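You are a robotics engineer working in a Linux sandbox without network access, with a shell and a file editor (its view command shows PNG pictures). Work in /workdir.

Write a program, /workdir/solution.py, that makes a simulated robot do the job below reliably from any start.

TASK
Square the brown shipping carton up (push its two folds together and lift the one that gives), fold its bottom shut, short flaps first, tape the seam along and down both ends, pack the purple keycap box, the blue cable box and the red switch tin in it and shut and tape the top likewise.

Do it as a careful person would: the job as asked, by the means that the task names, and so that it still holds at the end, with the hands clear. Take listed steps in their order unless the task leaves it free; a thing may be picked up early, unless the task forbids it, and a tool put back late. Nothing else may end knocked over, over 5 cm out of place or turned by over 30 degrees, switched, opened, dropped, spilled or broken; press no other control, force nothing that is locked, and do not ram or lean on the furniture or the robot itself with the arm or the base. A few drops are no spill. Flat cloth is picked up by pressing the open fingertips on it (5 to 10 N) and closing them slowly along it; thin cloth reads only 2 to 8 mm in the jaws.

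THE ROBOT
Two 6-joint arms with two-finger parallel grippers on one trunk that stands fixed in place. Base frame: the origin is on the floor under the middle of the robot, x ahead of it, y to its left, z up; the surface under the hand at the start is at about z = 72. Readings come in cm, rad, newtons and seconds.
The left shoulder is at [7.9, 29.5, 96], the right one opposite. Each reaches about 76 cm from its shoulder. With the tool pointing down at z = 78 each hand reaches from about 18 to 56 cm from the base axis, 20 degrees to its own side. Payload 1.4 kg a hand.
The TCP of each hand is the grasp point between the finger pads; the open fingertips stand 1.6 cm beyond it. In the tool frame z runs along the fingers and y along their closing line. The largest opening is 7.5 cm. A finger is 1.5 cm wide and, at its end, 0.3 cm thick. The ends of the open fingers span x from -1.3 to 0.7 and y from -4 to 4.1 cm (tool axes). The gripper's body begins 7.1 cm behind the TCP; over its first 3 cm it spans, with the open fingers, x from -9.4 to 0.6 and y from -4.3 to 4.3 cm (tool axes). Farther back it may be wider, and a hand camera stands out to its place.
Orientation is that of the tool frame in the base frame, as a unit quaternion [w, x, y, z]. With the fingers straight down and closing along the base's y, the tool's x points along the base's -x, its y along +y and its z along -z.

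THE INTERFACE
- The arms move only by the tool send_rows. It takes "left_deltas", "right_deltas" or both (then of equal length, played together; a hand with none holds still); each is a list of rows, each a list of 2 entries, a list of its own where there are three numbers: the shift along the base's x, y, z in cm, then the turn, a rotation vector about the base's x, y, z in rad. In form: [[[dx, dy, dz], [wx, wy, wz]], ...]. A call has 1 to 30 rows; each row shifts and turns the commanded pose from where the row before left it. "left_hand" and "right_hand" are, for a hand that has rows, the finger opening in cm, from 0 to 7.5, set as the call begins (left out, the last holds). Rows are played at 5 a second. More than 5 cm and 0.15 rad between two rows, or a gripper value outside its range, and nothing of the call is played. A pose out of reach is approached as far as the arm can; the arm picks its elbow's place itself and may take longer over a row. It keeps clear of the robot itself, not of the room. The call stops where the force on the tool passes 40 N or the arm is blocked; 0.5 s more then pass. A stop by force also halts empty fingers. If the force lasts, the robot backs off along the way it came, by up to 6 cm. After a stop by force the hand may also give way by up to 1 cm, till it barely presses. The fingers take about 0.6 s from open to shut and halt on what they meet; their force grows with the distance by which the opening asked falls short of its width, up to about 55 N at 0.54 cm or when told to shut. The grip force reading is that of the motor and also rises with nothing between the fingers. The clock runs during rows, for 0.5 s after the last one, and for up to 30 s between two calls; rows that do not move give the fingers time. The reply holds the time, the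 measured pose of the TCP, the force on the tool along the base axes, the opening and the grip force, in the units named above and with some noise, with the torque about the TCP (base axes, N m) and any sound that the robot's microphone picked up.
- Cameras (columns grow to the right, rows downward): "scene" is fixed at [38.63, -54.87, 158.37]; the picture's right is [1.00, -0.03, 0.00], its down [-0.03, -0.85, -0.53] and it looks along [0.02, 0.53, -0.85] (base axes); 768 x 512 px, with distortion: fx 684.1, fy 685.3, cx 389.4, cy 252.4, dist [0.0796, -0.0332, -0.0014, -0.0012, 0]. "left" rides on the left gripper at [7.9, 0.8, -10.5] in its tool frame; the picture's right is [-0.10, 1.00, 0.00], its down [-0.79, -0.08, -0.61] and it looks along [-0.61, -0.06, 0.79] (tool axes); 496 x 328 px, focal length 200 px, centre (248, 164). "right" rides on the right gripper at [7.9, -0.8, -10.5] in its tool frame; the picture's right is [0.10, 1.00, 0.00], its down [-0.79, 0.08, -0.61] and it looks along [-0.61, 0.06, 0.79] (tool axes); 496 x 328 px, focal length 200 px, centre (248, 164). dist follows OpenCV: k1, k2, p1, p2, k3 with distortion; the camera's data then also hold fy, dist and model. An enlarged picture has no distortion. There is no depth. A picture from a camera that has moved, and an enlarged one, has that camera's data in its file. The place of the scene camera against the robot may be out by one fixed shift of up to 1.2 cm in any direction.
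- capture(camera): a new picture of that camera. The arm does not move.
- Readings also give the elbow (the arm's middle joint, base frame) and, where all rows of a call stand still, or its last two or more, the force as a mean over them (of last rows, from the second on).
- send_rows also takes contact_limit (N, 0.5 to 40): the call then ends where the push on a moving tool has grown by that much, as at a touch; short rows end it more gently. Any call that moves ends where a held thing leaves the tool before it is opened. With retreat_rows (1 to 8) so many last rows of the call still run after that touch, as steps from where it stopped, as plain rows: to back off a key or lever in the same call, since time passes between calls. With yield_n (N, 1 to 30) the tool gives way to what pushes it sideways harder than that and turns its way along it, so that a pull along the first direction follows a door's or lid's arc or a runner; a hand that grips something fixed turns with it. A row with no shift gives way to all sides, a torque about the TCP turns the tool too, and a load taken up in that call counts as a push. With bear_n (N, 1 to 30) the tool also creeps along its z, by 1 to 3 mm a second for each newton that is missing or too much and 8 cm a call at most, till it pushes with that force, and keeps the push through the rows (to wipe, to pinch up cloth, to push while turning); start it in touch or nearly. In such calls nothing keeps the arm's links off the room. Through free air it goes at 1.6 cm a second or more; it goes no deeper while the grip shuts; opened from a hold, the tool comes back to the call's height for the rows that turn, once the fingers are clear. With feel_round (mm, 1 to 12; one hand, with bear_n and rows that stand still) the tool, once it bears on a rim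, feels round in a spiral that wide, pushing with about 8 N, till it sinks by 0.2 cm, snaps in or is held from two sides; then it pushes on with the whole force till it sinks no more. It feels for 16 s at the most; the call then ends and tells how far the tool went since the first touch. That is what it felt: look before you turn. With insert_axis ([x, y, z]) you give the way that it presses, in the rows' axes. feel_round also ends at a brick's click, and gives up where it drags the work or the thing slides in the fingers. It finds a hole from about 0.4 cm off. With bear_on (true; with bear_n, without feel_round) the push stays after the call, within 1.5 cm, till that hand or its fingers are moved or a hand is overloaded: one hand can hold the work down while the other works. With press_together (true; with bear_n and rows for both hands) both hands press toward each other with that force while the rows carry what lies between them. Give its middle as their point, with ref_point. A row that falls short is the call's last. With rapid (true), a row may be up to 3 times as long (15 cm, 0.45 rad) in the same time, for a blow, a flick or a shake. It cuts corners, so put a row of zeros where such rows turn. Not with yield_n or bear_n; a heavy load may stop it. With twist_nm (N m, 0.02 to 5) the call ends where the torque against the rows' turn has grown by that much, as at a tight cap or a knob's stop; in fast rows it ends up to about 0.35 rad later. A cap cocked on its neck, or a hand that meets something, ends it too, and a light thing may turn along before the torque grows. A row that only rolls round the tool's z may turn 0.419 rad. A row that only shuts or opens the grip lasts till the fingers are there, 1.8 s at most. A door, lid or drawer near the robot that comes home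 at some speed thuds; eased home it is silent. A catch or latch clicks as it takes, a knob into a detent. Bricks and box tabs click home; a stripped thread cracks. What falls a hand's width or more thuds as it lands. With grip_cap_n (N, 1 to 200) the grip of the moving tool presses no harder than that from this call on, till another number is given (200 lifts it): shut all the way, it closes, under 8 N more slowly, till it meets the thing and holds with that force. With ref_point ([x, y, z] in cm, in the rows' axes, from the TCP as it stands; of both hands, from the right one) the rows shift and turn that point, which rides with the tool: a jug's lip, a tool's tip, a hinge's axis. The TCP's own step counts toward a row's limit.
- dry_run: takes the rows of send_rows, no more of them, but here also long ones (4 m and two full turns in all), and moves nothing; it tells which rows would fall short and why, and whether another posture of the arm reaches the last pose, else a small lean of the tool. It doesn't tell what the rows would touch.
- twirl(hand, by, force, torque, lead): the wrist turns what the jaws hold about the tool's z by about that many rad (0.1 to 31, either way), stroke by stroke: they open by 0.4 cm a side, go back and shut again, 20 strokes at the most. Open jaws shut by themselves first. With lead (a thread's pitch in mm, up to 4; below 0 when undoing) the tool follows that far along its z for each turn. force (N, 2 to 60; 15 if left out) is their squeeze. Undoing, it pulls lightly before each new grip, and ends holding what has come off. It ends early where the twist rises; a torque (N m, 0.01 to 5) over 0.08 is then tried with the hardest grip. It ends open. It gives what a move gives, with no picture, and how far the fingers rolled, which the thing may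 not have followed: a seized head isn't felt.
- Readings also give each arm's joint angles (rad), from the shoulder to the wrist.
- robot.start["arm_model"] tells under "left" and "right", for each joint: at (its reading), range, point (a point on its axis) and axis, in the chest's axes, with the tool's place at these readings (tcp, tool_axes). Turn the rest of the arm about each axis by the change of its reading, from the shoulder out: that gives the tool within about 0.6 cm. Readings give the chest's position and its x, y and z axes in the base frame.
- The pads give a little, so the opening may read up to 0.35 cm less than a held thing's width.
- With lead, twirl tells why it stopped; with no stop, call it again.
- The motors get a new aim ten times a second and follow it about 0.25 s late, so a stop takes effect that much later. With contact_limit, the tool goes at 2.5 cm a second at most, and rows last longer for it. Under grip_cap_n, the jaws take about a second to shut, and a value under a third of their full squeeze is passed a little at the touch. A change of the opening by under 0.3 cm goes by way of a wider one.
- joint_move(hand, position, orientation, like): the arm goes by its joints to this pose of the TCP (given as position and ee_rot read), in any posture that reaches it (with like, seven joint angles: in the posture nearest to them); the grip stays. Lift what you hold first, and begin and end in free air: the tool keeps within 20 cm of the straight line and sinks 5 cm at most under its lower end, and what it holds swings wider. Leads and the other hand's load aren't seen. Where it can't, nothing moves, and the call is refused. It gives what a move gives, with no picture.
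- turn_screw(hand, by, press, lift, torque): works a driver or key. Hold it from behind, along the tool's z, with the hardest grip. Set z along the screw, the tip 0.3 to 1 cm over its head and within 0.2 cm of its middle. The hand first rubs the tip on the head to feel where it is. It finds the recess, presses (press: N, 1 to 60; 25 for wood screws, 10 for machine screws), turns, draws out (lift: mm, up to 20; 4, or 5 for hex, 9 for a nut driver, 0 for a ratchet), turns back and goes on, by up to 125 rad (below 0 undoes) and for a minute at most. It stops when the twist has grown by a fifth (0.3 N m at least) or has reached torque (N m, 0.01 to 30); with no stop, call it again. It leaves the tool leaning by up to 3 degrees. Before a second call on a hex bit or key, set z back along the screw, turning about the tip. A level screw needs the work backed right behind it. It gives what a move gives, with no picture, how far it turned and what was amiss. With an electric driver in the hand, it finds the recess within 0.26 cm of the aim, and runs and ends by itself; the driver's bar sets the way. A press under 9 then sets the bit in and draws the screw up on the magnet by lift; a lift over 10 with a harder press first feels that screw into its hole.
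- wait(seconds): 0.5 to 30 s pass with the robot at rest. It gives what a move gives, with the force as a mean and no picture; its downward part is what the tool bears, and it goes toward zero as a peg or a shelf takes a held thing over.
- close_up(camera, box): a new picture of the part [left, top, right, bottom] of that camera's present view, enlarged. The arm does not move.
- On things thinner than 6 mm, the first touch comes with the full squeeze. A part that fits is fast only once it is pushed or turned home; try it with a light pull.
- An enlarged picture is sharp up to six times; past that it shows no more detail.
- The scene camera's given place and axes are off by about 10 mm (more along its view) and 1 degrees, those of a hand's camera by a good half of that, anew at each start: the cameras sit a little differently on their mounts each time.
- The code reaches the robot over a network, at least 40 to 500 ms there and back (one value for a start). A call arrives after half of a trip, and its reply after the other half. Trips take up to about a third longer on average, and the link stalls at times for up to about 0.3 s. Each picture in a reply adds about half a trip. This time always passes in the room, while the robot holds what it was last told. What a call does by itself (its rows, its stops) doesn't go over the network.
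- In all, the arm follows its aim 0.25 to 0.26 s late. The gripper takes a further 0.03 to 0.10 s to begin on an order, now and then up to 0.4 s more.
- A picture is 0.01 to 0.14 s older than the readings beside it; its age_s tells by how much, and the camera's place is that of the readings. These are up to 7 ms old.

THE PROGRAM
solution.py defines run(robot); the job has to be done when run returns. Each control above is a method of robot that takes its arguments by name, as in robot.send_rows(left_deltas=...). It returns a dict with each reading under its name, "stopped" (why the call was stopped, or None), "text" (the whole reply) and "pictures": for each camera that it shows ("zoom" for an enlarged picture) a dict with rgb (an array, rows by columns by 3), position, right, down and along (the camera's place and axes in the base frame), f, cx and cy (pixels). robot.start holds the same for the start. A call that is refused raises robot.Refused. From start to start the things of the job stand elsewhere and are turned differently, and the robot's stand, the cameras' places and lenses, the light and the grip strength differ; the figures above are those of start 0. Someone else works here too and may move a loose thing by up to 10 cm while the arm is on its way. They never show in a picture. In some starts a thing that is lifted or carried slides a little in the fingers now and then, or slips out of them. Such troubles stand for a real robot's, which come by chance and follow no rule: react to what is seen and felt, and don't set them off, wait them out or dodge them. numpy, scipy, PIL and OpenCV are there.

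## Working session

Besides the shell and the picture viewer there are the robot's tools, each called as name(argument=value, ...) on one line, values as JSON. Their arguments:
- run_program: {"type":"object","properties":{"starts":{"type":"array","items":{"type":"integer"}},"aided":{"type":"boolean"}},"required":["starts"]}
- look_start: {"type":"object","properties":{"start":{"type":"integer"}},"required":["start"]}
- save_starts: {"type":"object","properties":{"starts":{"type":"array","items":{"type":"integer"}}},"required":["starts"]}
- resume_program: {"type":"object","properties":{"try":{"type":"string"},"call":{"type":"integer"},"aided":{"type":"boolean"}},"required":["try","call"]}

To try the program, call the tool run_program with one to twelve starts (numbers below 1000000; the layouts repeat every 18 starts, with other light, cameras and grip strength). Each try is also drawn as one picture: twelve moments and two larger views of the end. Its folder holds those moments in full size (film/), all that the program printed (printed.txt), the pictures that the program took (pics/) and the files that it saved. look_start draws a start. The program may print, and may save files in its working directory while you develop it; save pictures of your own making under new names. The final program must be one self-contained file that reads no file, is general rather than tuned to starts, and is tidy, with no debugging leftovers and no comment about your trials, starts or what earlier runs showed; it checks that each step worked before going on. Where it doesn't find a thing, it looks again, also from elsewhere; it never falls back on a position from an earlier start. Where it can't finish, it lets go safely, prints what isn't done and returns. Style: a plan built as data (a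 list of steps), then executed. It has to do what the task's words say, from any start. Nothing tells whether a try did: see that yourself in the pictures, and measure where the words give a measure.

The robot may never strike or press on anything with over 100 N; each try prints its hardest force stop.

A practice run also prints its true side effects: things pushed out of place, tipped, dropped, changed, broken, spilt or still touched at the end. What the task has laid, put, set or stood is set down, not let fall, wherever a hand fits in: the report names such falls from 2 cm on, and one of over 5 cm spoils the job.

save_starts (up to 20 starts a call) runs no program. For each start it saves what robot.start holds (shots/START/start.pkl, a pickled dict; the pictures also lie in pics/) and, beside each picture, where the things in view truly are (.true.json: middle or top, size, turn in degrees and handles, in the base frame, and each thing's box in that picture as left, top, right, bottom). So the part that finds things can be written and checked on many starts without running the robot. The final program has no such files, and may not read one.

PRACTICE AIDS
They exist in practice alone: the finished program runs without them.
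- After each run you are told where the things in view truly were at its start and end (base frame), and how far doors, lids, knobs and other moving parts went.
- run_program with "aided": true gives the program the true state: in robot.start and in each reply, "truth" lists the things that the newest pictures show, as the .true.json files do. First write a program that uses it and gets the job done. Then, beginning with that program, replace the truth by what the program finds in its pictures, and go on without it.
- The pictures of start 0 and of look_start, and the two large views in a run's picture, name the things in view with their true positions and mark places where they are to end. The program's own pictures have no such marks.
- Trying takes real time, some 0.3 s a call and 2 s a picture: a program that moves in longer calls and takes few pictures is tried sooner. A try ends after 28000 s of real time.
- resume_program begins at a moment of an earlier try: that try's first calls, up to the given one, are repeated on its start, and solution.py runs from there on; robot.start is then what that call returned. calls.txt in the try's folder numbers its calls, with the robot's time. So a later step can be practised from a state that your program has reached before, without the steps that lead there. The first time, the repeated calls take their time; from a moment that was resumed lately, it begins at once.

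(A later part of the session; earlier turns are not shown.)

```bash
cd /workdir/src; cat a_geom.py b_arms.py
```

```text
"""Square a flat carton, fold and tape its bottom, pack three things in it, fold and tape its top.

Lengths are in cm, forces in newtons, joint angles in radians and all other angles in degrees.
A pose is (position, rotation matrix). A goal is a pose, with the push of the tool as an optional third entry.
"""
import re
from contextlib import suppress
from dataclasses import dataclass, field, replace

import cv2
import numpy as np
from scipy.optimize import lsq_linear
from scipy.spatial.transform import Rotation

X, Y, Z = np.eye(3)
DOWN = np.diag([-1., 1, -1])
BOARD = 72.9                # the work frame is calibrated so that the packing board's top lies at this height


class Trouble(Exception):
    """A step did not work."""


# ---------------------------------------------------------------- geometry

def vec(*values):
    return np.array(values, float)


def norm(v):
    return float(np.linalg.norm(v))


def unit(v):
    return np.asarray(v, float) / norm(v)


def sin(angle):
    return np.sin(np.radians(angle))


def cos(angle):
    return np.cos(np.radians(angle))


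def wrap(angle, period=360):
    return (angle + period / 2) % period - period / 2


def bearing(v):
    return np.degrees(np.arctan2(v[1], v[0]))


def ramp(x, zero, one):
    return np.clip((x - zero) / (one - zero), 0, 1)


def rx(a):
    return np.array([[1, 0, 0], [0, cos(a), -sin(a)], [0, sin(a), cos(a)]])


def ry(a):
    return np.array([[cos(a), 0, sin(a)], [0, 1, 0], [-sin(a), 0, cos(a)]])


def rz(a):
    return np.array([[cos(a), -sin(a), 0], [sin(a), cos(a), 0], [0, 0, 1]])


def spin(turn):
    """Rotation matrix of a rotation vector in degrees."""
    return cv2.Rodrigues(np.radians(np.asarray(turn, float)))[0]


def rotvec(R):
    return Rotation.from_matrix(R).as_rotvec()


def frame(z, x):
    z = unit(z)
    x = unit(x - z * (x @ z))
    return np.column_stack([x, np.cross(z, x), z])


def between(a, b, t):
    return a[0] + (b[0] - a[0]) * t, spin(np.degrees(rotvec(b[1] @ a[1].T)) * t) @ a[1]


def tip(point, R, push=(0, 0, 0)):
    """The goal that puts the fingertips at a point and has them push there."""
    return point - 1.6 * R[:, 2], R, np.r_[push, np.cross(R[:, 2] * .016, push)]


def carry(balls, p, R):
    """Balls (rows of x, y, z, radius) taken from a frame into its parent."""
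    return np.c_[balls[:, :3] @ R.T + p, balls[:, 3]]


def stack(boxes):
    """Boxes (centre, axes, half size) as three arrays."""
    return tuple(np.array(part, float) for part in zip(*boxes))


def box_gap(balls, boxes, axis=None):
    """The least gap between balls and boxes; with axis 0, one for each box."""
    centres, axes, halves = boxes
    d = np.abs(np.einsum('nbi,bij->nbj', balls[:, None, :3] - centres, axes)) - halves
    return (np.linalg.norm(np.maximum(d, 0), axis=2) + np.minimum(d.max(2), 0) - balls[:, 3:]).min(axis)


def ball_gap(a, b):
    return (np.linalg.norm(a[:, None, :3] - b[:, :3], axis=2) - a[:, 3:] - b[:, 3]).min()


# ---------------------------------------------------------------- arms

LOW = vec(-2.58, -1.53, .7, -1.533, -1.533, -2.055)
HIGH = vec(2.58, 2.05, 3.05, 1.533, 1.533, 2.055)
STIFFNESS = vec(80, 80, 80, 10, 10, 10)             # N m per rad
MOST_LAG = .48                                      # a joint that lags by more counts as blocked
CHEST = stack([((4, 0, 88), np.eye(3), (12, 42.5, 2))])


def hand_parts(gap):
    """The gripper as groups of balls in the tool frame; each group spans a convex part."""
    def finger(side, *corners):
        return [(x, side * (gap / 2 + y), z, .2) for x, z, thick in corners for y in (.2, thick - .2)]
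    ends = (.5, 1.4, .4), (-.5, 1.4, .4), (.5, -.5, .7), (-2.3, -.5, .7), (.5, -2.3, 1), (-4, -2.3, 1)
    knee = (.5, -4.2, 1.8), (-3, -4.2, 1.8), (-5.8, -4.2, 1.8)
    root = (.5, -6.3, 2.6), (-3, -6.3, 2.6), (-6.3, -6.3, 2.6), (-9.6, -6.1, 2.6)
    parts = [finger(side, *knee, *rest) for side in (1, -1) for rest in (ends, root)]
    parts.append([(x, y, -8.1, 1.1) for x in (-.5, -3.2, -6, -8.7) for y in (-3.5, 0, 3.5)])
    parts.append([(-4.5, 0, z, 2.9) for z in (-11, -14)])
    parts.append([(x, 0, -12.5, .7) for x in (0, 2, 4, 6)] + [(8.9, 0, -12.3, 2)])
    return [np.array(part) for part in parts]


class Arm:
    """One arm's kinematics and commanded state. Joint angles are those that the motors read."""

    def __init__(self, name, sign):
        self.name, self.sign = name, sign
        self.base = vec(6, 30 * sign, 96)
        self.zero, self.shift, self.mount = np.zeros(6), np.zeros(3), np.zeros(6)
        self.friction = vec(7, 21, 17, 13, 9, 11) / 1000
        self.load = None                            # weight, its centre and its balls, in the tool frame
        self.read = self.q = self.command = self.want = self.gap = self.rest = None
        self.slip, self.bias, self.push = np.zeros(6), np.zeros(6), np.zeros(6)

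    def chain(self, q, shift=0):
        """Points and axes of the six joints, and the tool's pose."""
        q = np.degrees(q)
        turret = rz(q[0])
        upper, fore, wrist = (turret @ ry(a) for a in (q[1], q[1] + q[2] - 90, q[1] + q[2] + q[3] - 90))
        R = wrist @ rz(q[4]) @ rx(q[5]) @ ry(90)
        points = np.cumsum([self.base + shift, turret[:, 0] * 2, upper[:, 2] * 26.4, fore @ (24.5, 0, 6),
                            wrist[:, 0] * 7.4, np.zeros(3)], axis=0)
        axes = np.array([Z, *[turret[:, 1]] * 3, wrist[:, 2], R[:, 2]])
        return points, axes, (points[5] + R @ (4.4, 0, 16.63), R)

    def inverse(self, p, R):
        w = p - R @ (4.4, 0, 16.63) - self.base
        M = rz(-bearing(w)) @ R @ ry(-90)
        pitch = (np.arctan2(-M[2, 0], M[0, 0]) + 2) % (2 * np.pi) - 2
        out, up = np.hypot(w[0], w[1]) - 2 - 7.4 * np.cos(pitch), w[2] + 7.4 * np.sin(pitch)
        upper, fore = 26.4, np.hypot(24.5, 6)
        bend = np.arccos(np.clip((out ** 2 + up ** 2 - upper ** 2 - fore ** 2) / (2 * upper * fore), -1, 1))
        shoulder = np.arctan2(out, up) - np.arctan2(fore * np.sin(bend), upper + fore * np.cos(bend))
        elbow = bend + np.arctan2(6, 24.5)
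        return vec(np.arctan2(w[1], w[0]), shoulder, elbow, pitch + np.pi / 2 - shoulder - elbow,
                   np.arcsin(np.clip(M[1, 0], -1, 1)), np.arctan2(-M[1, 2], M[1, 1]))

    def place(self, q):
        """Where the tool truly is at these readings."""
        return self.chain(q + self.zero, self.shift)[2]

    def jacobian(self, q, at=None):
        points, axes, (p, _) = self.chain(q + self.zero, self.shift)
        return np.c_[np.cross(axes, ((p if at is None else at) - points) / 100), axes].T

    def limits(self):
        return np.maximum(LOW, LOW - .03 - self.zero), np.minimum(HIGH, HIGH + .03 - self.zero)

    def margin(self, goal):
        """How far the joints stay from their ends at a pose; below zero it is out of reach."""
        q = self.inverse(goal[0] - self.shift, goal[1]) - self.zero
        low, high = self.limits()
        return min((q - low).min(), (high - q).min())

    def joints(self, goal):
        """Readings for a true pose. At a joint's end the tool leans rather than miss its place."""
        p, R = goal[:2]
        low, high = self.limits()
        free = self.inverse(p - self.shift, R) - self.zero
        q = np.clip(free, low, high)
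        weight = vec(1, 1, 1, .02, .02, .02)
        for _ in range(8 if (q != free).any() else 0):
            now = self.place(q)
            miss = np.r_[(p - now[0]) / 100, rotvec(R @ now[1].T)] * weight
            system = np.vstack([self.jacobian(q) * weight[:, None], np.eye(6) * .005])
            q = q + lsq_linear(system, np.r_[miss, np.zeros(6)], (low - q - 1e-9, high - q + 1e-9), method='bvls').x
        return q

    def parts(self, q, gap=None):
        """Hand, links and load as groups of balls."""
        points, axes, pose = self.chain(q + self.zero, self.shift)
        _, shoulder, elbow, wrist, yoke, _ = points
        ridge = elbow + unit(np.cross(wrist - elbow, axes[1])) * 6
        links = [[(*yoke, 3.8), (*(yoke + axes[4] * 6.5), 4), (*wrist, 4.5)],
                 [(*p, 3.5) for p in np.linspace(wrist, ridge, 6)],
                 [(*p, 4.5) for p in np.linspace(shoulder, elbow, 6)] + [(*ridge, 4.5)]]
        tool = hand_parts(self.gap if gap is None else gap) + ([self.load[2]] if self.load else [])
        return [carry(part, *pose) for part in tool] + [np.array(link) for link in links]

    def balls(self, q, gap=None):
        return np.vstack(self.parts(q, gap))

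    def weight(self, R):
        """The wrench that bears the load."""
        if not self.load:
            return np.zeros(6)
        return np.r_[Z, np.cross(R @ self.load[1] / 100, Z)] * self.load[0]

    def aim(self, pose, push):
        """The command that brings the soft joints to a pose against friction, load and the wanted push."""
        q = self.joints(pose)
        self.slip = np.clip(self.slip + (q - self.q) / .004, -1, 1)
        self.q, self.want, self.push = q, pose, push
        lead = self.slip * self.friction + self.bias + self.jacobian(q).T @ (push + self.weight(pose[1])) / STIFFNESS
        return self.chain(np.clip(q + lead, LOW, HIGH))[2]

    def felt(self, at):
        """The force that the tool puts on the world at a point, from the lag of the joints."""
        torque = (self.lag - self.slip * self.friction / 2) * STIFFNESS
        torque -= self.jacobian(self.read).T @ self.weight(self.pose[1])
        trust = 1 / (self.friction * STIFFNESS)
        return np.linalg.lstsq(self.jacobian(self.read, at)[:3].T * trust[:, None], torque * trust, rcond=None)[0]

    def sync(self):
        """Take the measured pose as the wanted one."""
        self.q, self.want = self.read, self.pose
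        self.slip, self.bias, self.push = np.zeros(6), np.zeros(6), np.zeros(6)

    def by(self, shift, turn=np.eye(3)):
        return self.want[0] + shift, turn @ self.want[1]

    @property
    def pose(self):
        return self.place(self.read)

    @property
    def lag(self):
        return self.inverse(*self.command) - self.read

    @property
    def tip(self):
        p, R = self.pose
        return p + 1.6 * R[:, 2]

    @property
    def away(self):
        return self.place(self.rest)

    def choose_rest(self, eye):
        """Choose a posture out at the side that hides little of the work from a camera."""
        rays = np.mgrid[22:63:4, -46:39:4, BOARD:BOARD + 21:20].reshape(3, -1).T - eye
        rays /= np.linalg.norm(rays, axis=1, keepdims=True)

        def hidden(q):
            balls = self.balls(q)
            return (np.linalg.norm(np.cross(rays[:, None], balls[:, :3] - eye), axis=2) < balls[:, 3] + 2).any(1).mean()
        self.rest = min((vec(self.sign * swing, *fold, 0, 0) for swing in (.8, 1.1, 1.4, 1.6)
                         for fold in ((-.25, 1.65, 1.15), (.1, 2.1, .5), (.45, 1.7, .3), (-.5, 2.4, .1))),
                        key=lambda q: hidden(q) + abs(q[0]) / 30)


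class Body:
    """Both arms, moved together through the robot's calls."""

    def __init__(self, robot):
        self.robot = robot
        self.left, self.right = self.arms = Arm('left', 1), Arm('right', -1)
        self.heard = []
        self.note(robot.start)
        for arm in self.arms:
            arm.sync()
            arm.command = arm.pose
            arm.choose_rest(vec(*robot.start['pictures']['scene']['position']))

    def note(self, reply):
        for arm in self.arms:
            if arm.name + '_position' in reply:
                R = Rotation.from_quat(np.roll(reply[arm.name + '_ee_rot'], -1)).as_matrix()
                arm.read = arm.inverse(vec(*reply[arm.name + '_position']), R)
                arm.gap = reply[arm.name + '_finger_gap']
        for sounds in re.findall(r'heard: (.*)', reply.get('text', '')):
            self.heard += re.findall(r'\w+', sounds)
        return reply

    def call(self, name, **arguments):
        return self.note(getattr(self.robot, name)(**arguments))

    def other(self, arm):
        return self.right if arm is self.left else self.left

    def play(self, paths, grips=None, **options):
        """Send lists of commanded poses, one list for each moving arm."""
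        rows = {arm: [arm.command] for arm in paths}
        for poses in zip(*paths.values()):
            last = [rows[arm][-1] for arm in paths]
            n = 1 + int(max(max(norm(b[0] - a[0]) / 4.8, norm(rotvec(b[1] @ a[1].T)) / .145)
                            for a, b in zip(last, poses)))
            for arm, a, b in zip(paths, last, poses):
                rows[arm] += [between(a, b, (i + 1) / n) for i in range(n)]
        options.update({arm.name + '_hand': float(gap) for arm, gap in (grips or {}).items()})
        for arm, poses in rows.items():
            options[arm.name + '_deltas'] = [[(b[0] - a[0]).tolist(), rotvec(b[1] @ a[1].T).tolist()]
                                             for a, b in zip(poses, poses[1:31])]
        reply = self.call('send_rows', **options)
        text, stopped = reply['text'], reply['stopped']
        ended = re.search(r'(?:stopped in|as far as the arm can:) rows? (\d+)', text)
        done = int(ended.group(1)) if ended else 30
        for arm, poses in rows.items():
            arm.command = arm.chain(arm.read)[2] if stopped else poses[min(done, len(poses) - 1)]
            if arm.name + ' hand out of reach' in text:
                self.reset(arm)
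        let_go = 'left the tool' in text and not any(arm.load for arm in paths)
        short = any(float(cm) > 1 or float(rad) > .1 for cm, rad in re.findall(r'short by ([\d.]+) cm and ([\d.]+) rad', text))
        if short or stopped and not let_go:
            for arm in paths:
                arm.sync()
            raise Trouble(stopped or 'a move fell short')
        rest = {arm: poses[done + 1:] for arm, poses in rows.items()}
        if any(rest.values()):
            self.play(rest)

    def reset(self, arm):
        """Bring an arm's commanded pose back to its measured one."""
        p, R = arm.chain(arm.read)[2]
        with suppress(self.robot.Refused):
            self.call('joint_move', hand=arm.name, position=p.tolist(),
                      orientation=np.roll(Rotation.from_matrix(R).as_quat(), 1).tolist())
            arm.command = p, R

    def move(self, goals, grips=None, step=3., turn=6.5, hold=1, **options):
        """Go straight through goals (one or a list for each arm), by at most so much a row."""
        goals = {arm: goal if isinstance(goal, list) else [goal] for arm, goal in goals.items()}
        for arm in grips or {}:
            goals.setdefault(arm, [(*arm.want, arm.push)])
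        paths = {arm: [] for arm in goals}
        for i in range(max(map(len, goals.values()))):
            legs = {}
            for arm, way in goals.items():
                p, R, *push = way[min(i, len(way) - 1)]
                legs[arm] = arm.want, (p, R), arm.push, np.r_[(*push, np.zeros(6))][:6]
            n = max(max(norm(b[0] - a[0]) / step, np.degrees(norm(rotvec(b[1] @ a[1].T))) / turn, norm(g - f) / 2.5)
                    for a, b, f, g in legs.values())
            shares = np.linspace(0, 1, int(n - 1e-6) + 2)[1:]
            for arm, (a, b, f, g) in legs.items():
                paths[arm] += [arm.aim(between(a, b, t), f + (g - f) * t) for t in shares]
        self.play({arm: path + path[-1:] * hold for arm, path in paths.items()}, grips, **options)

    def both(self, stages, **pace):
        """Move both arms through stages, each of which has a goal for either arm."""
        self.move({arm: [stage[arm] for stage in stages] for arm in self.arms}, **pace)

    def grip(self, arm, gap):
        self.move({}, {arm: gap}, hold=4)

    def shut(self, arm, squeeze=200):
        self.move({}, {arm: 0}, hold=6, grip_cap_n=squeeze)

    def settle(self, *arms):
        """Take out what the joints' friction has left of a move in free air."""
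        off = [arm for arm in arms if norm(arm.pose[0] - arm.place(arm.q)[0]) > .2]
        for arm in off:
            miss = arm.q - arm.read
            large = np.abs(miss) > vec(2, 2, 2, 4, 4, 4) / 1000
            arm.slip = np.where(large, np.sign(miss), arm.slip)
            arm.bias = np.clip(arm.bias + large * miss * .8, -arm.friction, arm.friction)
        if off:
            self.play({arm: [arm.aim(arm.want, arm.push)] * 2 for arm in off})

    def room(self, arm, q, boxes, gap=None):
        return self.clearances(arm, q, boxes, gap).min()

    def clearances(self, arm, q, boxes, gap=None):
        """An arm's clearance from each of some boxes, from the chest, from its own upper arm and from the other arm."""
        *hand, wrist, forearm, upper = arm.parts(q, gap)
        balls = np.vstack([*hand, wrist, forearm, upper])
        return np.r_[box_gap(balls, boxes, 0), box_gap(balls[:-len(upper)], CHEST),
                     ball_gap(np.vstack(hand), upper) - 1, self.apart(arm, q, balls)]

    def apart(self, arm, q, balls=None):
        """How much nearer an arm may come to the other one."""
        other = self.other(arm)
        return ball_gap(arm.balls(q) if balls is None else balls, other.balls(other.q)) - 4

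    def travel(self, arm, goal, boxes, gap=None):
        """Go to a pose by the joints, round whatever is in the way."""
        start, end = arm.q, arm.joints(goal)
        wide = max(arm.gap, gap or 0)
        grips = None if gap is None or abs(gap - arm.gap) < .15 else {arm: gap}
        if norm(end - start) < .02 and not grips:
            return
        first, last = (self.clearances(arm, q, boxes, wide) - .3 for q in (start, end))

        def spread(way, pace):
            return np.vstack([np.linspace(a, b, int(np.abs((b - a) * (2, 2, 2, 1, 1, 1)).max() / pace) + 2)[1:]
                              for a, b in zip(way, way[1:])])

        def clear(way):
            steps = spread(way, .08)
            return all((self.clearances(arm, q, boxes, wide)
                        > np.minimum(first + 4 * norm(q - start), last + 4 * norm(q - end)).clip(max=2)).all()
                       for q in np.vstack([steps[2::5], steps]))
        rng = np.random.default_rng(0)
        for attempt in range(400):
            way = [start, end]
            if attempt:
                reach = min(.25 + attempt / 80, 1)
                lift = vec(0, -.7, 0, 0, 0, 0) * rng.random() + rng.normal(size=6) * vec(.25, .15, .3, .4, .3, .3)
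                way[1:1] = [np.clip(start + (end - start) * t + (lift + rng.normal(size=6) * .1) * reach, *arm.limits())
                            for t in (rng.uniform(0, .4), rng.uniform(.6, 1))]
            if clear(way):
                arm.bias = np.zeros(6)
                path = [arm.aim(arm.place(q), np.zeros(6)) for q in spread(way, .13)]
                return self.play({arm: path + path[-1:]}, grips)
        raise Trouble(f'no free way for the {arm.name} arm')
```

```bash
cd /workdir/src; cat c_things.py d_vision.py
```

```text
# ---------------------------------------------------------------- the things' shapes

RIGHT_END, FAR_SIDE, LEFT_END, NEAR_SIDE = range(4)
CARD, FLAP = .35, 7.6                               # thickness of the card, length of a flap


@dataclass
class Carton:
    """The carton. Its axes are across (away from the robot), along (to the left) and up.

    It is 'lying' on a long wall with its upper flaps toward the robot, 'standing' on its lower flaps,
    or 'upright' on its taped bottom. Flaps are numbered as the walls are, and shut at 90 degrees.
    """
    x: float
    y: float
    turn: float
    stance: str = 'lying'
    corner: float = 178.
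    flaps: np.ndarray = field(default_factory=lambda: np.zeros(4))
    lean: np.ndarray = field(default_factory=lambda: np.zeros(3))   # lift, and tilts about x and y

    @property
    def place(self):
        return vec(self.x, self.y, self.turn)

    @property
    def axes(self):
        return rz(self.turn)

    @property
    def centre(self):
        """The middle of the walls. While it lies, x and y are those of the wall on the board."""
        if self.stance == 'lying':
            return self.at(0, 7.5 * cos(self.corner), CARD + 7.5 * sin(self.corner))
        return self.at(0, 0, -4.8)

    def at(self, across, along, up):
        """A point, with its height from the upper rim, or from the board while the carton lies."""
        rim = {'lying': 0, 'standing': 9.6 + FLAP, 'upright': 9.85}[self.stance]
        return vec(self.x, self.y, BOARD + rim + self.lean[0]) + self.axes @ (across, along, up)

    def off(self, place):
        """How far it is from a place, a turn counting by what it moves the ends."""
        return norm(self.place[:2] - place[:2]) + abs(self.turn - place[2]) / 6

    def local(self, point):
        return (point - self.at(0, 0, 0)) @ self.axes

    def wall(self, i):
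        """In the carton's axes: middle, axes (along, inward, up), half length and half height of a wall."""
        d, e = vec(sin(self.corner), cos(self.corner), 0) * 7.5, Y * 10.5
        a, b = [-d - e, d - e, d + e, e - d, -d - e][i:i + 2]
        t = unit(b - a)
        axes = np.column_stack([t, (-t[1], t[0], 0), Z])
        return ((a + b) / 2 - axes[:, 1] * CARD / 2, axes, *((10.5, 4.8) if i % 2 else (7.5, 4.4)))

    def hinge(self, i):
        """An upper flap's hinge: its middle, the axis that folds it in, and the inward direction."""
        middle, axes, _, height = self.wall(i)
        return self.centre + self.axes @ middle + Z * height, -self.axes @ axes[:, 0], self.axes @ axes[:, 1]

    def boxes(self):
        R = spin((*self.lean[1:], 0)) @ self.axes @ ry(-90 * (self.stance == 'lying'))
        centre, panels = self.centre, []
        for i in range(4):
            middle, axes, length, height = self.wall(i)
            panels.append((middle, axes, (length, CARD / 2, height)))
            for side, angle in (1, self.flaps[i]), (-1, 90 * (self.stance == 'upright')):
                bent = axes @ rx(-side * angle)
                panels.append((middle + side * (Z * height + bent[:, 2] * FLAP / 2), bent,
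                               (length - (.1 if i % 2 else .3), CARD / 2, FLAP / 2)))
        return [(centre + R @ m, R @ axes, half) for m, axes, half in panels]


def disc(centre, radius, height):
    """An upright cylinder as six crossed boxes."""
    return [(centre, rz(a), (radius * .975, radius * .26, height / 2)) for a in range(0, 180, 30)]


@dataclass
class Item:
    """A thing to pack: its name, colour and size, where it goes along the carton, and where it was last seen."""
    name: str
    tone: str
    size: tuple
    slot: float
    x: float = None
    y: float = None
    turn: float = 0.
    lean: np.ndarray = field(default_factory=lambda: np.zeros(3))

    @property
    def round(self):
        return self.size[0] == self.size[1]

    @property
    def centre(self):
        return vec(self.x, self.y, BOARD + self.lean[0] + self.size[2] / 2)

    def boxes(self):
        R = spin((*self.lean[1:], 0))
        if self.round:
            return [(c, R @ axes, half) for c, axes, half in disc(self.centre, self.size[0] / 2, self.size[2])]
        return [(self.centre, R @ rz(self.turn), vec(*self.size) / 2)]

    bulk = boxes


@dataclass
class Gun:
    """The tape gun, lying on its side. Its origin is the roll's middle and its x points to the nose."""
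    x: float
    y: float
    turn: float
    lean: np.ndarray = field(default_factory=lambda: np.zeros(3))
    name, tone = 'tape gun', 'red'
    ROLLER, GRIP = vec(10.1, -5.88, 0), vec(-8.25, -2.58, -.3)
    BALLS = np.array([(3 * cos(a), 3 * sin(a), 0, 3) for a in range(0, 360, 45)]
                     + [(x, -2.6, 0, 1.8) for x in (-7, -10, -13, -15, -17)]
                     + [(x, y, z, 1.3) for x, y in ((10.8, -5.9), (8.8, -3.8), (6.8, -2.8)) for z in (-1.7, 1.7)])

    @property
    def centre(self):
        return vec(self.x, self.y, BOARD + 2.9 + self.lean[0])

    def boxes(self):
        """Its red parts: the hub's face and the handle."""
        R = rz(self.turn)
        return disc(self.centre + Z * 2.4, 3.8, .1) + [(self.centre + R @ (-12.1, -2.58, 0), R, (6.5, 1.1, 1.5))]

    def bulk(self):
        R = rz(self.turn)
        return [(self.centre + R @ m, R, half) for m, half in (
            ((0, 0, 0), (5.5, 5.5, 2.9)), ((-12.1, -2.58, 0), (6.5, 1.1, 1.5)), ((8.8, -4.2, 0), (3.3, 3, 2.9)))]


def board_rim(x, y, turn):
    """Points round the packing board's top."""
    corners = vec((-22, -38, 0), (22, -38, 0), (22, 38, 0), (-22, 38, 0), (-22, -38, 0))
    rim = [np.linspace(a, b, int(norm(b - a) / 2), endpoint=False) for a, b in zip(corners, corners[1:])]
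    return np.vstack(rim) @ rz(turn).T + (x, y, BOARD)


# ---------------------------------------------------------------- vision

class Picture:
    """A picture with its camera, maps of how much each pixel is of a colour, and a mask of what no arm hides."""

    def __init__(self, camera, shot):
        self.camera, self.rgb, self.f = camera, shot['rgb'], shot['f']
        self.centre = vec(shot['cx'], shot['cy']) - .5
        self.pose = self.given = vec(*shot['position']), frame(shot['along'], vec(*shot['right']))
        r, g, b = cv2.split(cv2.GaussianBlur(self.rgb.astype('float32'), (0, 0), .8) + 4)
        self.chroma = np.dstack([np.log(r / b), np.log(g / np.sqrt(r * b))])
        self.light = np.log((r + g + b) / 3)
        self.free = np.ones_like(self.light)
        self.tones, self.q = {}, None

    def balance(self, grey):
        """Make the colour maps, given the chroma of the grey board."""
        warm, green = cv2.split(self.chroma - np.float32(grey))
        lit = ramp(self.light, 3.2, 3.6)
        self.tones = dict(
            card=ramp(warm, .12, .45) * ramp(np.abs(green - .1 * warm), .16, .08) * ramp(warm, 1.4, 1.1),
            board=ramp(np.hypot(warm / 2, green), .16, .04) * ramp(self.light, 3.7, 4.1),
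            purple=ramp(green, -.05, -.35) * ramp(np.abs(warm + .2), .5, .3) * lit,
            blue=ramp(warm, -.1, -.7) * ramp(green, -.25, -.15) * lit,
            red=ramp(green, -.06, -.25) * ramp(warm, .12, .36) * lit,
            tape=ramp(warm, .8, 1.05) * ramp(green, -.15, -.05) * lit,
            bare=ramp(np.abs(warm - .3 * green), .2, .1) * ramp(green, -.1, -.05) * lit)

    def project(self, points, pose=None):
        eye, R = pose or self.pose
        d = (points - eye) @ R
        return self.centre + self.f * d[..., :2] / np.maximum(d[..., 2:], .01)

    def rays(self, pixels, pose):
        return np.c_[(pixels - self.centre) / self.f, np.ones(len(pixels))] @ pose[1].T

    @staticmethod
    def sample(image, pixels):
        grid = np.clip(pixels, -9, 9999).astype('float32').reshape(len(pixels), -1, 2)
        return cv2.remap(image, grid[..., 0], grid[..., 1], cv2.INTER_LINEAR).reshape(pixels.shape[:-1])

    def hide(self, balls, margin):
        depth = (balls[:, :3] - self.pose[0]) @ self.pose[1][:, 2]
        balls, depth = balls[depth > balls[:, 3] + 1], depth[depth > balls[:, 3] + 1]
        if len(balls):
            ring = np.c_[cos(np.arange(8) * 45), sin(np.arange(8) * 45)]
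            pixels = self.project(balls[:, :3])[:, None] + ring * (self.f * (balls[:, 3] + margin) / depth)[:, None, None]
            cv2.fillConvexPoly(self.free, cv2.convexHull(np.clip(pixels, -9999, 9999).reshape(-1, 2).astype('int32')), 0)


def cast(boxes, eye, rays):
    """Depth, face normal and box of each ray's first hit; the depth is a million where it hits nothing."""
    centres, axes, halves = boxes
    start = np.einsum('bi,bij->bj', eye - centres, axes)[:, None]
    way = rays @ axes + 1e-9
    a, b = (-halves[:, None] - start) / way, (halves[:, None] - start) / way
    near = np.minimum(a, b)
    depth = near.max(2)
    depth = np.where((depth < np.maximum(a, b).min(2)) & (depth > 0), depth, 1e6)
    box, ray = depth.argmin(0), np.arange(len(rays))
    face = near[box, ray].argmax(1)
    return depth[box, ray], -axes[box, :, face] * np.sign(way[box, ray, face])[:, None], box


INNER, OUTER, RIM = range(3)                        # an edge within a thing, against the background, of the board


def outline(picture, pose, boxes, pitch):
    """Visible points on the boxes' outlines: their box, place in it, normal in the picture and kind."""
    centres, axes, halves = boxes
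    eyes = np.einsum('bi,bij->bj', pose[0] - centres, axes)
    box, along, places = [], [], []
    for k, (eye, half) in enumerate(zip(eyes, halves)):
        for a, i, j in (0, 1, 2), (1, 2, 0), (2, 0, 1):
            count = int(2 * half[a] / pitch)
            for si, sj in (1, 1), (1, -1), (-1, 1), (-1, -1):
                if (si * eye[i] > half[i]) != (sj * eye[j] > half[j]):
                    points = np.zeros((count, 3))
                    points[:, a], points[:, i], points[:, j] = (2 * np.arange(count) + 1) / max(count, 1) - 1, si, sj
                    box, along, places = box + [k] * count, along + [a] * count, places + [points * half]
    box, places = np.array(box), np.vstack(places)
    points = centres[box] + np.einsum('nij,nj->ni', axes[box], places)
    pixels, depth = picture.project(points, pose), (points - pose[0]) @ pose[1][:, 2]
    tangent = (picture.project(points + axes[box, :, along] * .1, pose) - pixels) * 10
    length, scale = np.linalg.norm(tangent, axis=1) + 1e-9, picture.f / np.maximum(depth, 1)
    normal = tangent[:, ::-1] * (1, -1) / length[:, None]
    inward = picture.project(points + (centres[box] - points) * .01, pose) - pixels
    normal *= -np.sign((inward * normal).sum(1, keepdims=True))
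    (within, face, _), (own, _, hit), (beside, _, _), (beyond, next_face, _) = (
        cast(boxes, pose[0], picture.rays(pixels + normal * scale[:, None] * d, pose)) for d in (-.5, -.02, .08, .5))
    outer = (beyond > 1e5) & (beside > 1e5)
    inner = (beyond < 1e5) & (within < 1e5) & (((face * next_face).sum(1) < .9) | (beyond > depth + 2.5))
    seen = (depth > 4) & ((own > depth - .3) | (hit == box)) & (outer | inner) & (length > scale / 4)
    seen &= picture.sample(picture.free, pixels) > .5
    return box[seen], places[seen], normal[seen], outer[seen].astype(int)


def edge_profiles(picture, tone, pixels, normals, kinds, span):
    """For each point, how much the places along its normal look like the expected edge."""
    line = pixels[:, None] + np.arange(-span - 2, span + 3)[:, None] * normals[:, None]
    aside = (normals[:, ::-1] * (1.5, -1.5))[:, None]

    def along(image):
        return sum(picture.sample(image, line + k * aside) for k in (-1, 0, 1)) / 3

    def fall(v):
        return (v[:, 1:-3] - v[:, 3:-1]) * .6 + (v[:, :-4] - v[:, 4:]) * .5
    colour, free = along(picture.tones[tone]), along(picture.free) > .99
    inside, outside = colour[:, :-4], colour[:, 4:]
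    contrast = np.abs(fall(along(picture.light)))
    contrast /= contrast + .12
    looks = [.7 * ramp(contrast, .15, 1) * inside * outside,
             np.maximum(fall(colour), 0) + .15 * contrast * inside * (1 - .7 * outside),
             np.maximum(fall(along(picture.tones['board'])), 0)]
    return np.choose(kinds[:, None], looks) ** 2 * free[:, :-4] * free[:, 4:]


def search(slopes, profiles, offset, rng, tries=500):
    """A random search for the step that puts most points on edges."""
    span, rows = profiles.shape[1] // 2, np.arange(len(profiles))[:, None]
    strength, ways = np.linalg.svd(slopes, full_matrices=False)[1:]
    ways = np.eye(len(offset)) if len(offset) < 30 else ways[:max(1, (strength > .1 * len(rows) ** .5).sum())]
    slopes, offset, size = slopes @ ways.T, ways @ offset, (tries, len(ways))
    steps = rng.normal(size=size) * rng.uniform(0, 1.3, (tries, 1)) - offset * rng.integers(0, 2, (tries, 1))
    for share in 4, 4, 6, 6, 9, 9, 14, 14, 20, 20:
        blur = max(span / share, 1)
        soft = cv2.GaussianBlur(cv2.dilate(profiles, np.ones((1, int(blur) | 1))), (0, 1), blur * .8)
        table = np.log(.15 + np.pad(soft, ((0, 0), (1, 1))) * min(1 + blur / 4, 2))
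        places = np.clip(np.rint(slopes @ steps.T).astype(int) + span + 1, 0, 2 * span + 2)
        best = steps[np.argsort(2 * ((steps + offset) ** 2).sum(1) - table[rows, places].sum(0))[:40]]
        a, b, c = best[rng.integers(0, 40, (3, tries))]
        jumps = rng.normal(size=size) * (rng.random(size) < 1.5 / len(ways)) * 2.5 / share
        steps = np.vstack([best, a + (b - c) * rng.uniform(0, .8, (tries, 1)) + jumps])
    return steps[0] @ ways


def polish(slopes, profiles, offset, step):
    """Pull the points onto the nearest edges. Gives the step, each point's support and the information matrix."""
    places = np.arange(profiles.shape[1]) - profiles.shape[1] // 2
    for width in 3, 2.5, 2, 1.5, 1.5, 1.2, 1.2:
        now = slopes @ step
        near = profiles * np.exp(-.5 * ((places - now[:, None]) / width) ** 2)
        mass = near.sum(1)
        support = mass / (mass + .3)
        weighted = slopes.T * support / 4
        information = weighted @ slopes + np.eye(len(step))
        pull = (near @ places / (mass + 1e-9) - now) * (1 + 1.2 / width ** 2)
        step = step + np.linalg.solve(information, weighted @ pull - step - offset)
    return step, support, information


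@dataclass
class Fit:
    x: np.ndarray
    spread: np.ndarray
    share: float = 0.                               # of the outline's points that lie on edges
    count: int = 0


def fit_edges(model, guess, spread, pictures, tone='card', spans=(40, 14, 7), pitch=1., start=None):
    """Fit a model's outline to the pictures' edges.

    model(x) gives boxes, the board's rim and the cameras' poses; x is guess + spread @ (unit normal numbers).
    """
    x, rng = np.array(guess if start is None else start, float), np.random.default_rng(0)
    for span in spans:
        boxes, rim, poses = model(x)
        boxes, views = stack(boxes), []
        for picture, pose in zip(pictures, poses):
            box, places, normals, kinds = outline(picture, pose, boxes, pitch)
            shown = np.zeros(len(rim), bool)
            if len(rim):
                pixels = picture.project(rim, pose)
                across = (np.roll(pixels, -1, 0) - pixels)[:, ::-1] * (-1, 1)
                shown = ((rim - pose[0]) @ pose[1][:, 2] > 6) & (picture.sample(picture.free, pixels) > .5)
                shown &= cast(boxes, pose[0], picture.rays(pixels, pose))[0] > 1e5
                normals = np.vstack([normals, across[shown] / np.linalg.norm(across[shown], axis=1, keepdims=True)])
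            views.append((box, places, shown, normals, np.r_[kinds, np.full(shown.sum(), RIM)]))

        def draw(x):
            boxes, rim, poses = model(x)
            centres, axes, _ = stack(boxes)
            return [picture.project(np.vstack([centres[box] + np.einsum('nij,nj->ni', axes[box], places), rim[shown]]), pose)
                    for picture, pose, (box, places, shown, _, _) in zip(pictures, poses, views)]
        drawn = draw(x)
        normals, kinds = np.vstack([view[3] for view in views]), np.concatenate([view[4] for view in views])
        if (kinds != INNER).sum() < 12:
            return Fit(x, spread)
        slopes = np.column_stack([((np.vstack(draw(x + way / 50)) - np.vstack(drawn)) * normals).sum(1) * 50
                                  for way in spread.T])
        profiles = np.vstack([edge_profiles(picture, tone, pixels, *view[3:], span)
                              for picture, pixels, view in zip(pictures, drawn, views) if len(pixels)]).astype('float32')
        offset = np.linalg.lstsq(spread, x - guess, rcond=None)[0]
        step = search(slopes, profiles, offset, rng) if span > 10 else 0 * offset
        step, support, information = polish(slopes, profiles, offset, step)
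        x = x + spread @ step
    found = support[kinds != INNER] > .4
    DEBUG_FIT(pictures, draw(x), support, kinds)
    return Fit(x, spread @ np.linalg.cholesky(np.linalg.inv(information)), found.mean(), int((support > .4).sum()))


def plan_view(pictures, tone, middle, reach, height):
    """A colour map laid onto a level square, 3 px to the cm with rows along x: +1 where it shows, -1 where not."""
    steps = np.arange(-3 * reach, 3 * reach + 1) / 3
    points = np.stack(np.meshgrid(middle[0] + steps, middle[1] + steps, [height], indexing='ij'), -1)[:, :, 0]
    total, weight = 0, 1e-3
    for picture in pictures:
        pixels = picture.project(points)
        rays = points - picture.pose[0]
        steep = picture.sample(picture.free, pixels) * ramp(-rays[..., 2] / np.linalg.norm(rays, axis=2), .35, .9) ** 2
        total, weight = total + steep * (2 * picture.sample(picture.tones[tone], pixels) - 1), weight + steep
    return (total / weight).astype('float32')


def match(plan, middle, shape, turns):
    """The best score, x, y and turn of a shape in a plan view. shape(x, y) is +1 on it and -1 on its surround."""
    half = min(len(plan) // 2, 150)
    x, y = np.mgrid[-half:half + 1, -half:half + 1] / 3
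    found = []
    for turn in turns:
        kernel = shape(x * cos(turn) + y * sin(turn), y * cos(turn) - x * sin(turn)).astype('float32')
        score = cv2.filter2D(plan, -1, kernel / np.abs(kernel).sum(), borderType=cv2.BORDER_CONSTANT)
        at = np.array(np.unravel_index(score.argmax(), score.shape))
        found.append((float(score.max()), *(middle[:2] + (at - len(plan) // 2) / 3), float(turn)))
    return max(found)


def rectangle(length, width, surround):
    def shape(x, y):
        out = np.maximum(np.abs(x) - length / 2, np.abs(y) - width / 2)
        return 2. * (out < 0) - (out < surround)
    return shape


def gun_shape(x, y):
    out = np.minimum(np.hypot(x, y) - 3.8, np.maximum(np.abs(x + 12.1) - 6.5, np.abs(y + 2.6) - 1.4))
    return 2. * (out < 0) - (out < 1.5)


def blobs(plan, middle, area):
    """x, y and turn of the patches in a plan view that are of about an area."""
    mask = cv2.morphologyEx((plan > 0).astype('uint8'), cv2.MORPH_CLOSE, np.ones((5, 5)))
    found = []
    for contour in cv2.findContours(mask, cv2.RETR_EXTERNAL, cv2.CHAIN_APPROX_SIMPLE)[0]:
        if .25 < cv2.contourArea(cv2.convexHull(contour)) / 9 / area < 2.8:
            corners = cv2.boxPoints(cv2.minAreaRect(contour))[:, ::-1]
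            side = max(np.diff(corners[:3], axis=0), key=norm)
            found.append((*(middle[:2] + (corners.mean(0) - len(plan) // 2) / 3), bearing(side)))
    return found


def nudged(pose, error):
    """A camera's pose, shifted and turned in its own axes."""
    return pose[0] + pose[1] @ error[:3], pose[1] @ spin(error[3:])


class Eyes:
    """The three cameras."""
    SIGHT = vec(-.38, 0, .925)                      # a hand camera's free line of sight, in the tool frame
    LENS = vec(7.9, 0, -10.5)

    def __init__(self, body):
        self.body = body
        self.overview = Picture('scene', body.robot.start['pictures']['scene'])
        self.scene_error = np.zeros(6)
        self.grey = dict.fromkeys(('scene', 'left', 'right'), (-.03, -.02))

    def true_pose(self, picture):
        if picture.camera == 'scene':
            eye, R = self.overview.given
            moved = nudged((eye, R), self.scene_error)
            return picture.given[0] + moved[0] - eye, moved[1] @ R.T @ picture.given[1]
        arm = getattr(self.body, picture.camera)
        (read_p, read_R), (p, R) = arm.chain(picture.q)[2], arm.place(picture.q)
        turn = R @ read_R.T
        return nudged((p + turn @ (picture.given[0] - read_p), turn @ picture.given[1]), arm.mount)

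    def develop(self, camera, shot):
        picture = Picture(camera, shot)
        if camera != 'scene':
            picture.q = getattr(self.body, camera).read
        picture.pose = self.true_pose(picture)
        picture.balance(self.grey[camera])
        for arm in self.body.arms:
            for i, part in enumerate(arm.parts(arm.read)):
                if arm.name != camera or i != 6:
                    picture.hide(part, .45 if arm.name == camera else 1)
        return picture

    def hand(self, arm):
        return self.develop(arm.name, self.body.call('capture', camera=arm.name)['pictures'][arm.name])

    def scene(self, at=None, width=60):
        """The scene camera's whole view, or so many cm of it round a point."""
        size = vec(*self.overview.light.shape[::-1])
        middle = half = size / 2
        if at is not None:
            half = half * min(1, self.overview.f * width / norm(at - self.overview.given[0]) / size[0])
            middle = np.clip(self.overview.project(at), half, size - half)
        box = np.rint(np.r_[middle - half, middle + half]).astype(int).tolist()
        return self.develop('scene', self.body.call('close_up', camera='scene', box=box)['pictures']['zoom'])

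    def learn_grey(self, pictures, middle):
        """Take each camera's colour cast from the board round a point."""
        points = middle + np.mgrid[-16:17, -30:31, 0:1].reshape(3, -1).T
        for camera in {picture.camera for picture in pictures}:
            own, values = [picture for picture in pictures if picture.camera == camera], []
            for picture in own:
                pixels = picture.project(points)
                warm, green, light, free = (picture.sample(image, pixels) for image in (
                    *cv2.split(picture.chroma), picture.light, picture.free))
                values.append(np.c_[warm, green][(free > .99) & (abs(warm + .05) < .3) & (abs(green + .02) < .1) & (light > 4.2)])
            if sum(map(len, values)) > 50:
                self.grey[camera] = np.median(np.vstack(values), axis=0)
            for picture in own:
                picture.balance(self.grey[camera])

    def locate(self, shape, guess, spread, pictures, **options):
        """Fit the boxes shape(x) to pictures, allowing for what is left of each camera's error."""
        n = len(guess)
        slack = [(.1, .1, .05) if picture.camera == 'scene' else (.2, .2, .3) for picture in pictures]

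        def model(x):
            errors = x[n:].reshape(-1, 3)
            return shape(x[:n]), np.zeros((0, 3)), [nudged(picture.pose, vec(a, b, 0, 0, 0, c))
                                                    for picture, (a, b, c) in zip(pictures, errors)]
        fit = fit_edges(model, np.r_[guess, np.zeros(3 * len(pictures))], np.diag(np.r_[spread, np.ravel(slack)]),
                        pictures, **options)
        return replace(fit, x=fit.x[:n], spread=np.linalg.norm(fit.spread[:n], axis=1))
```

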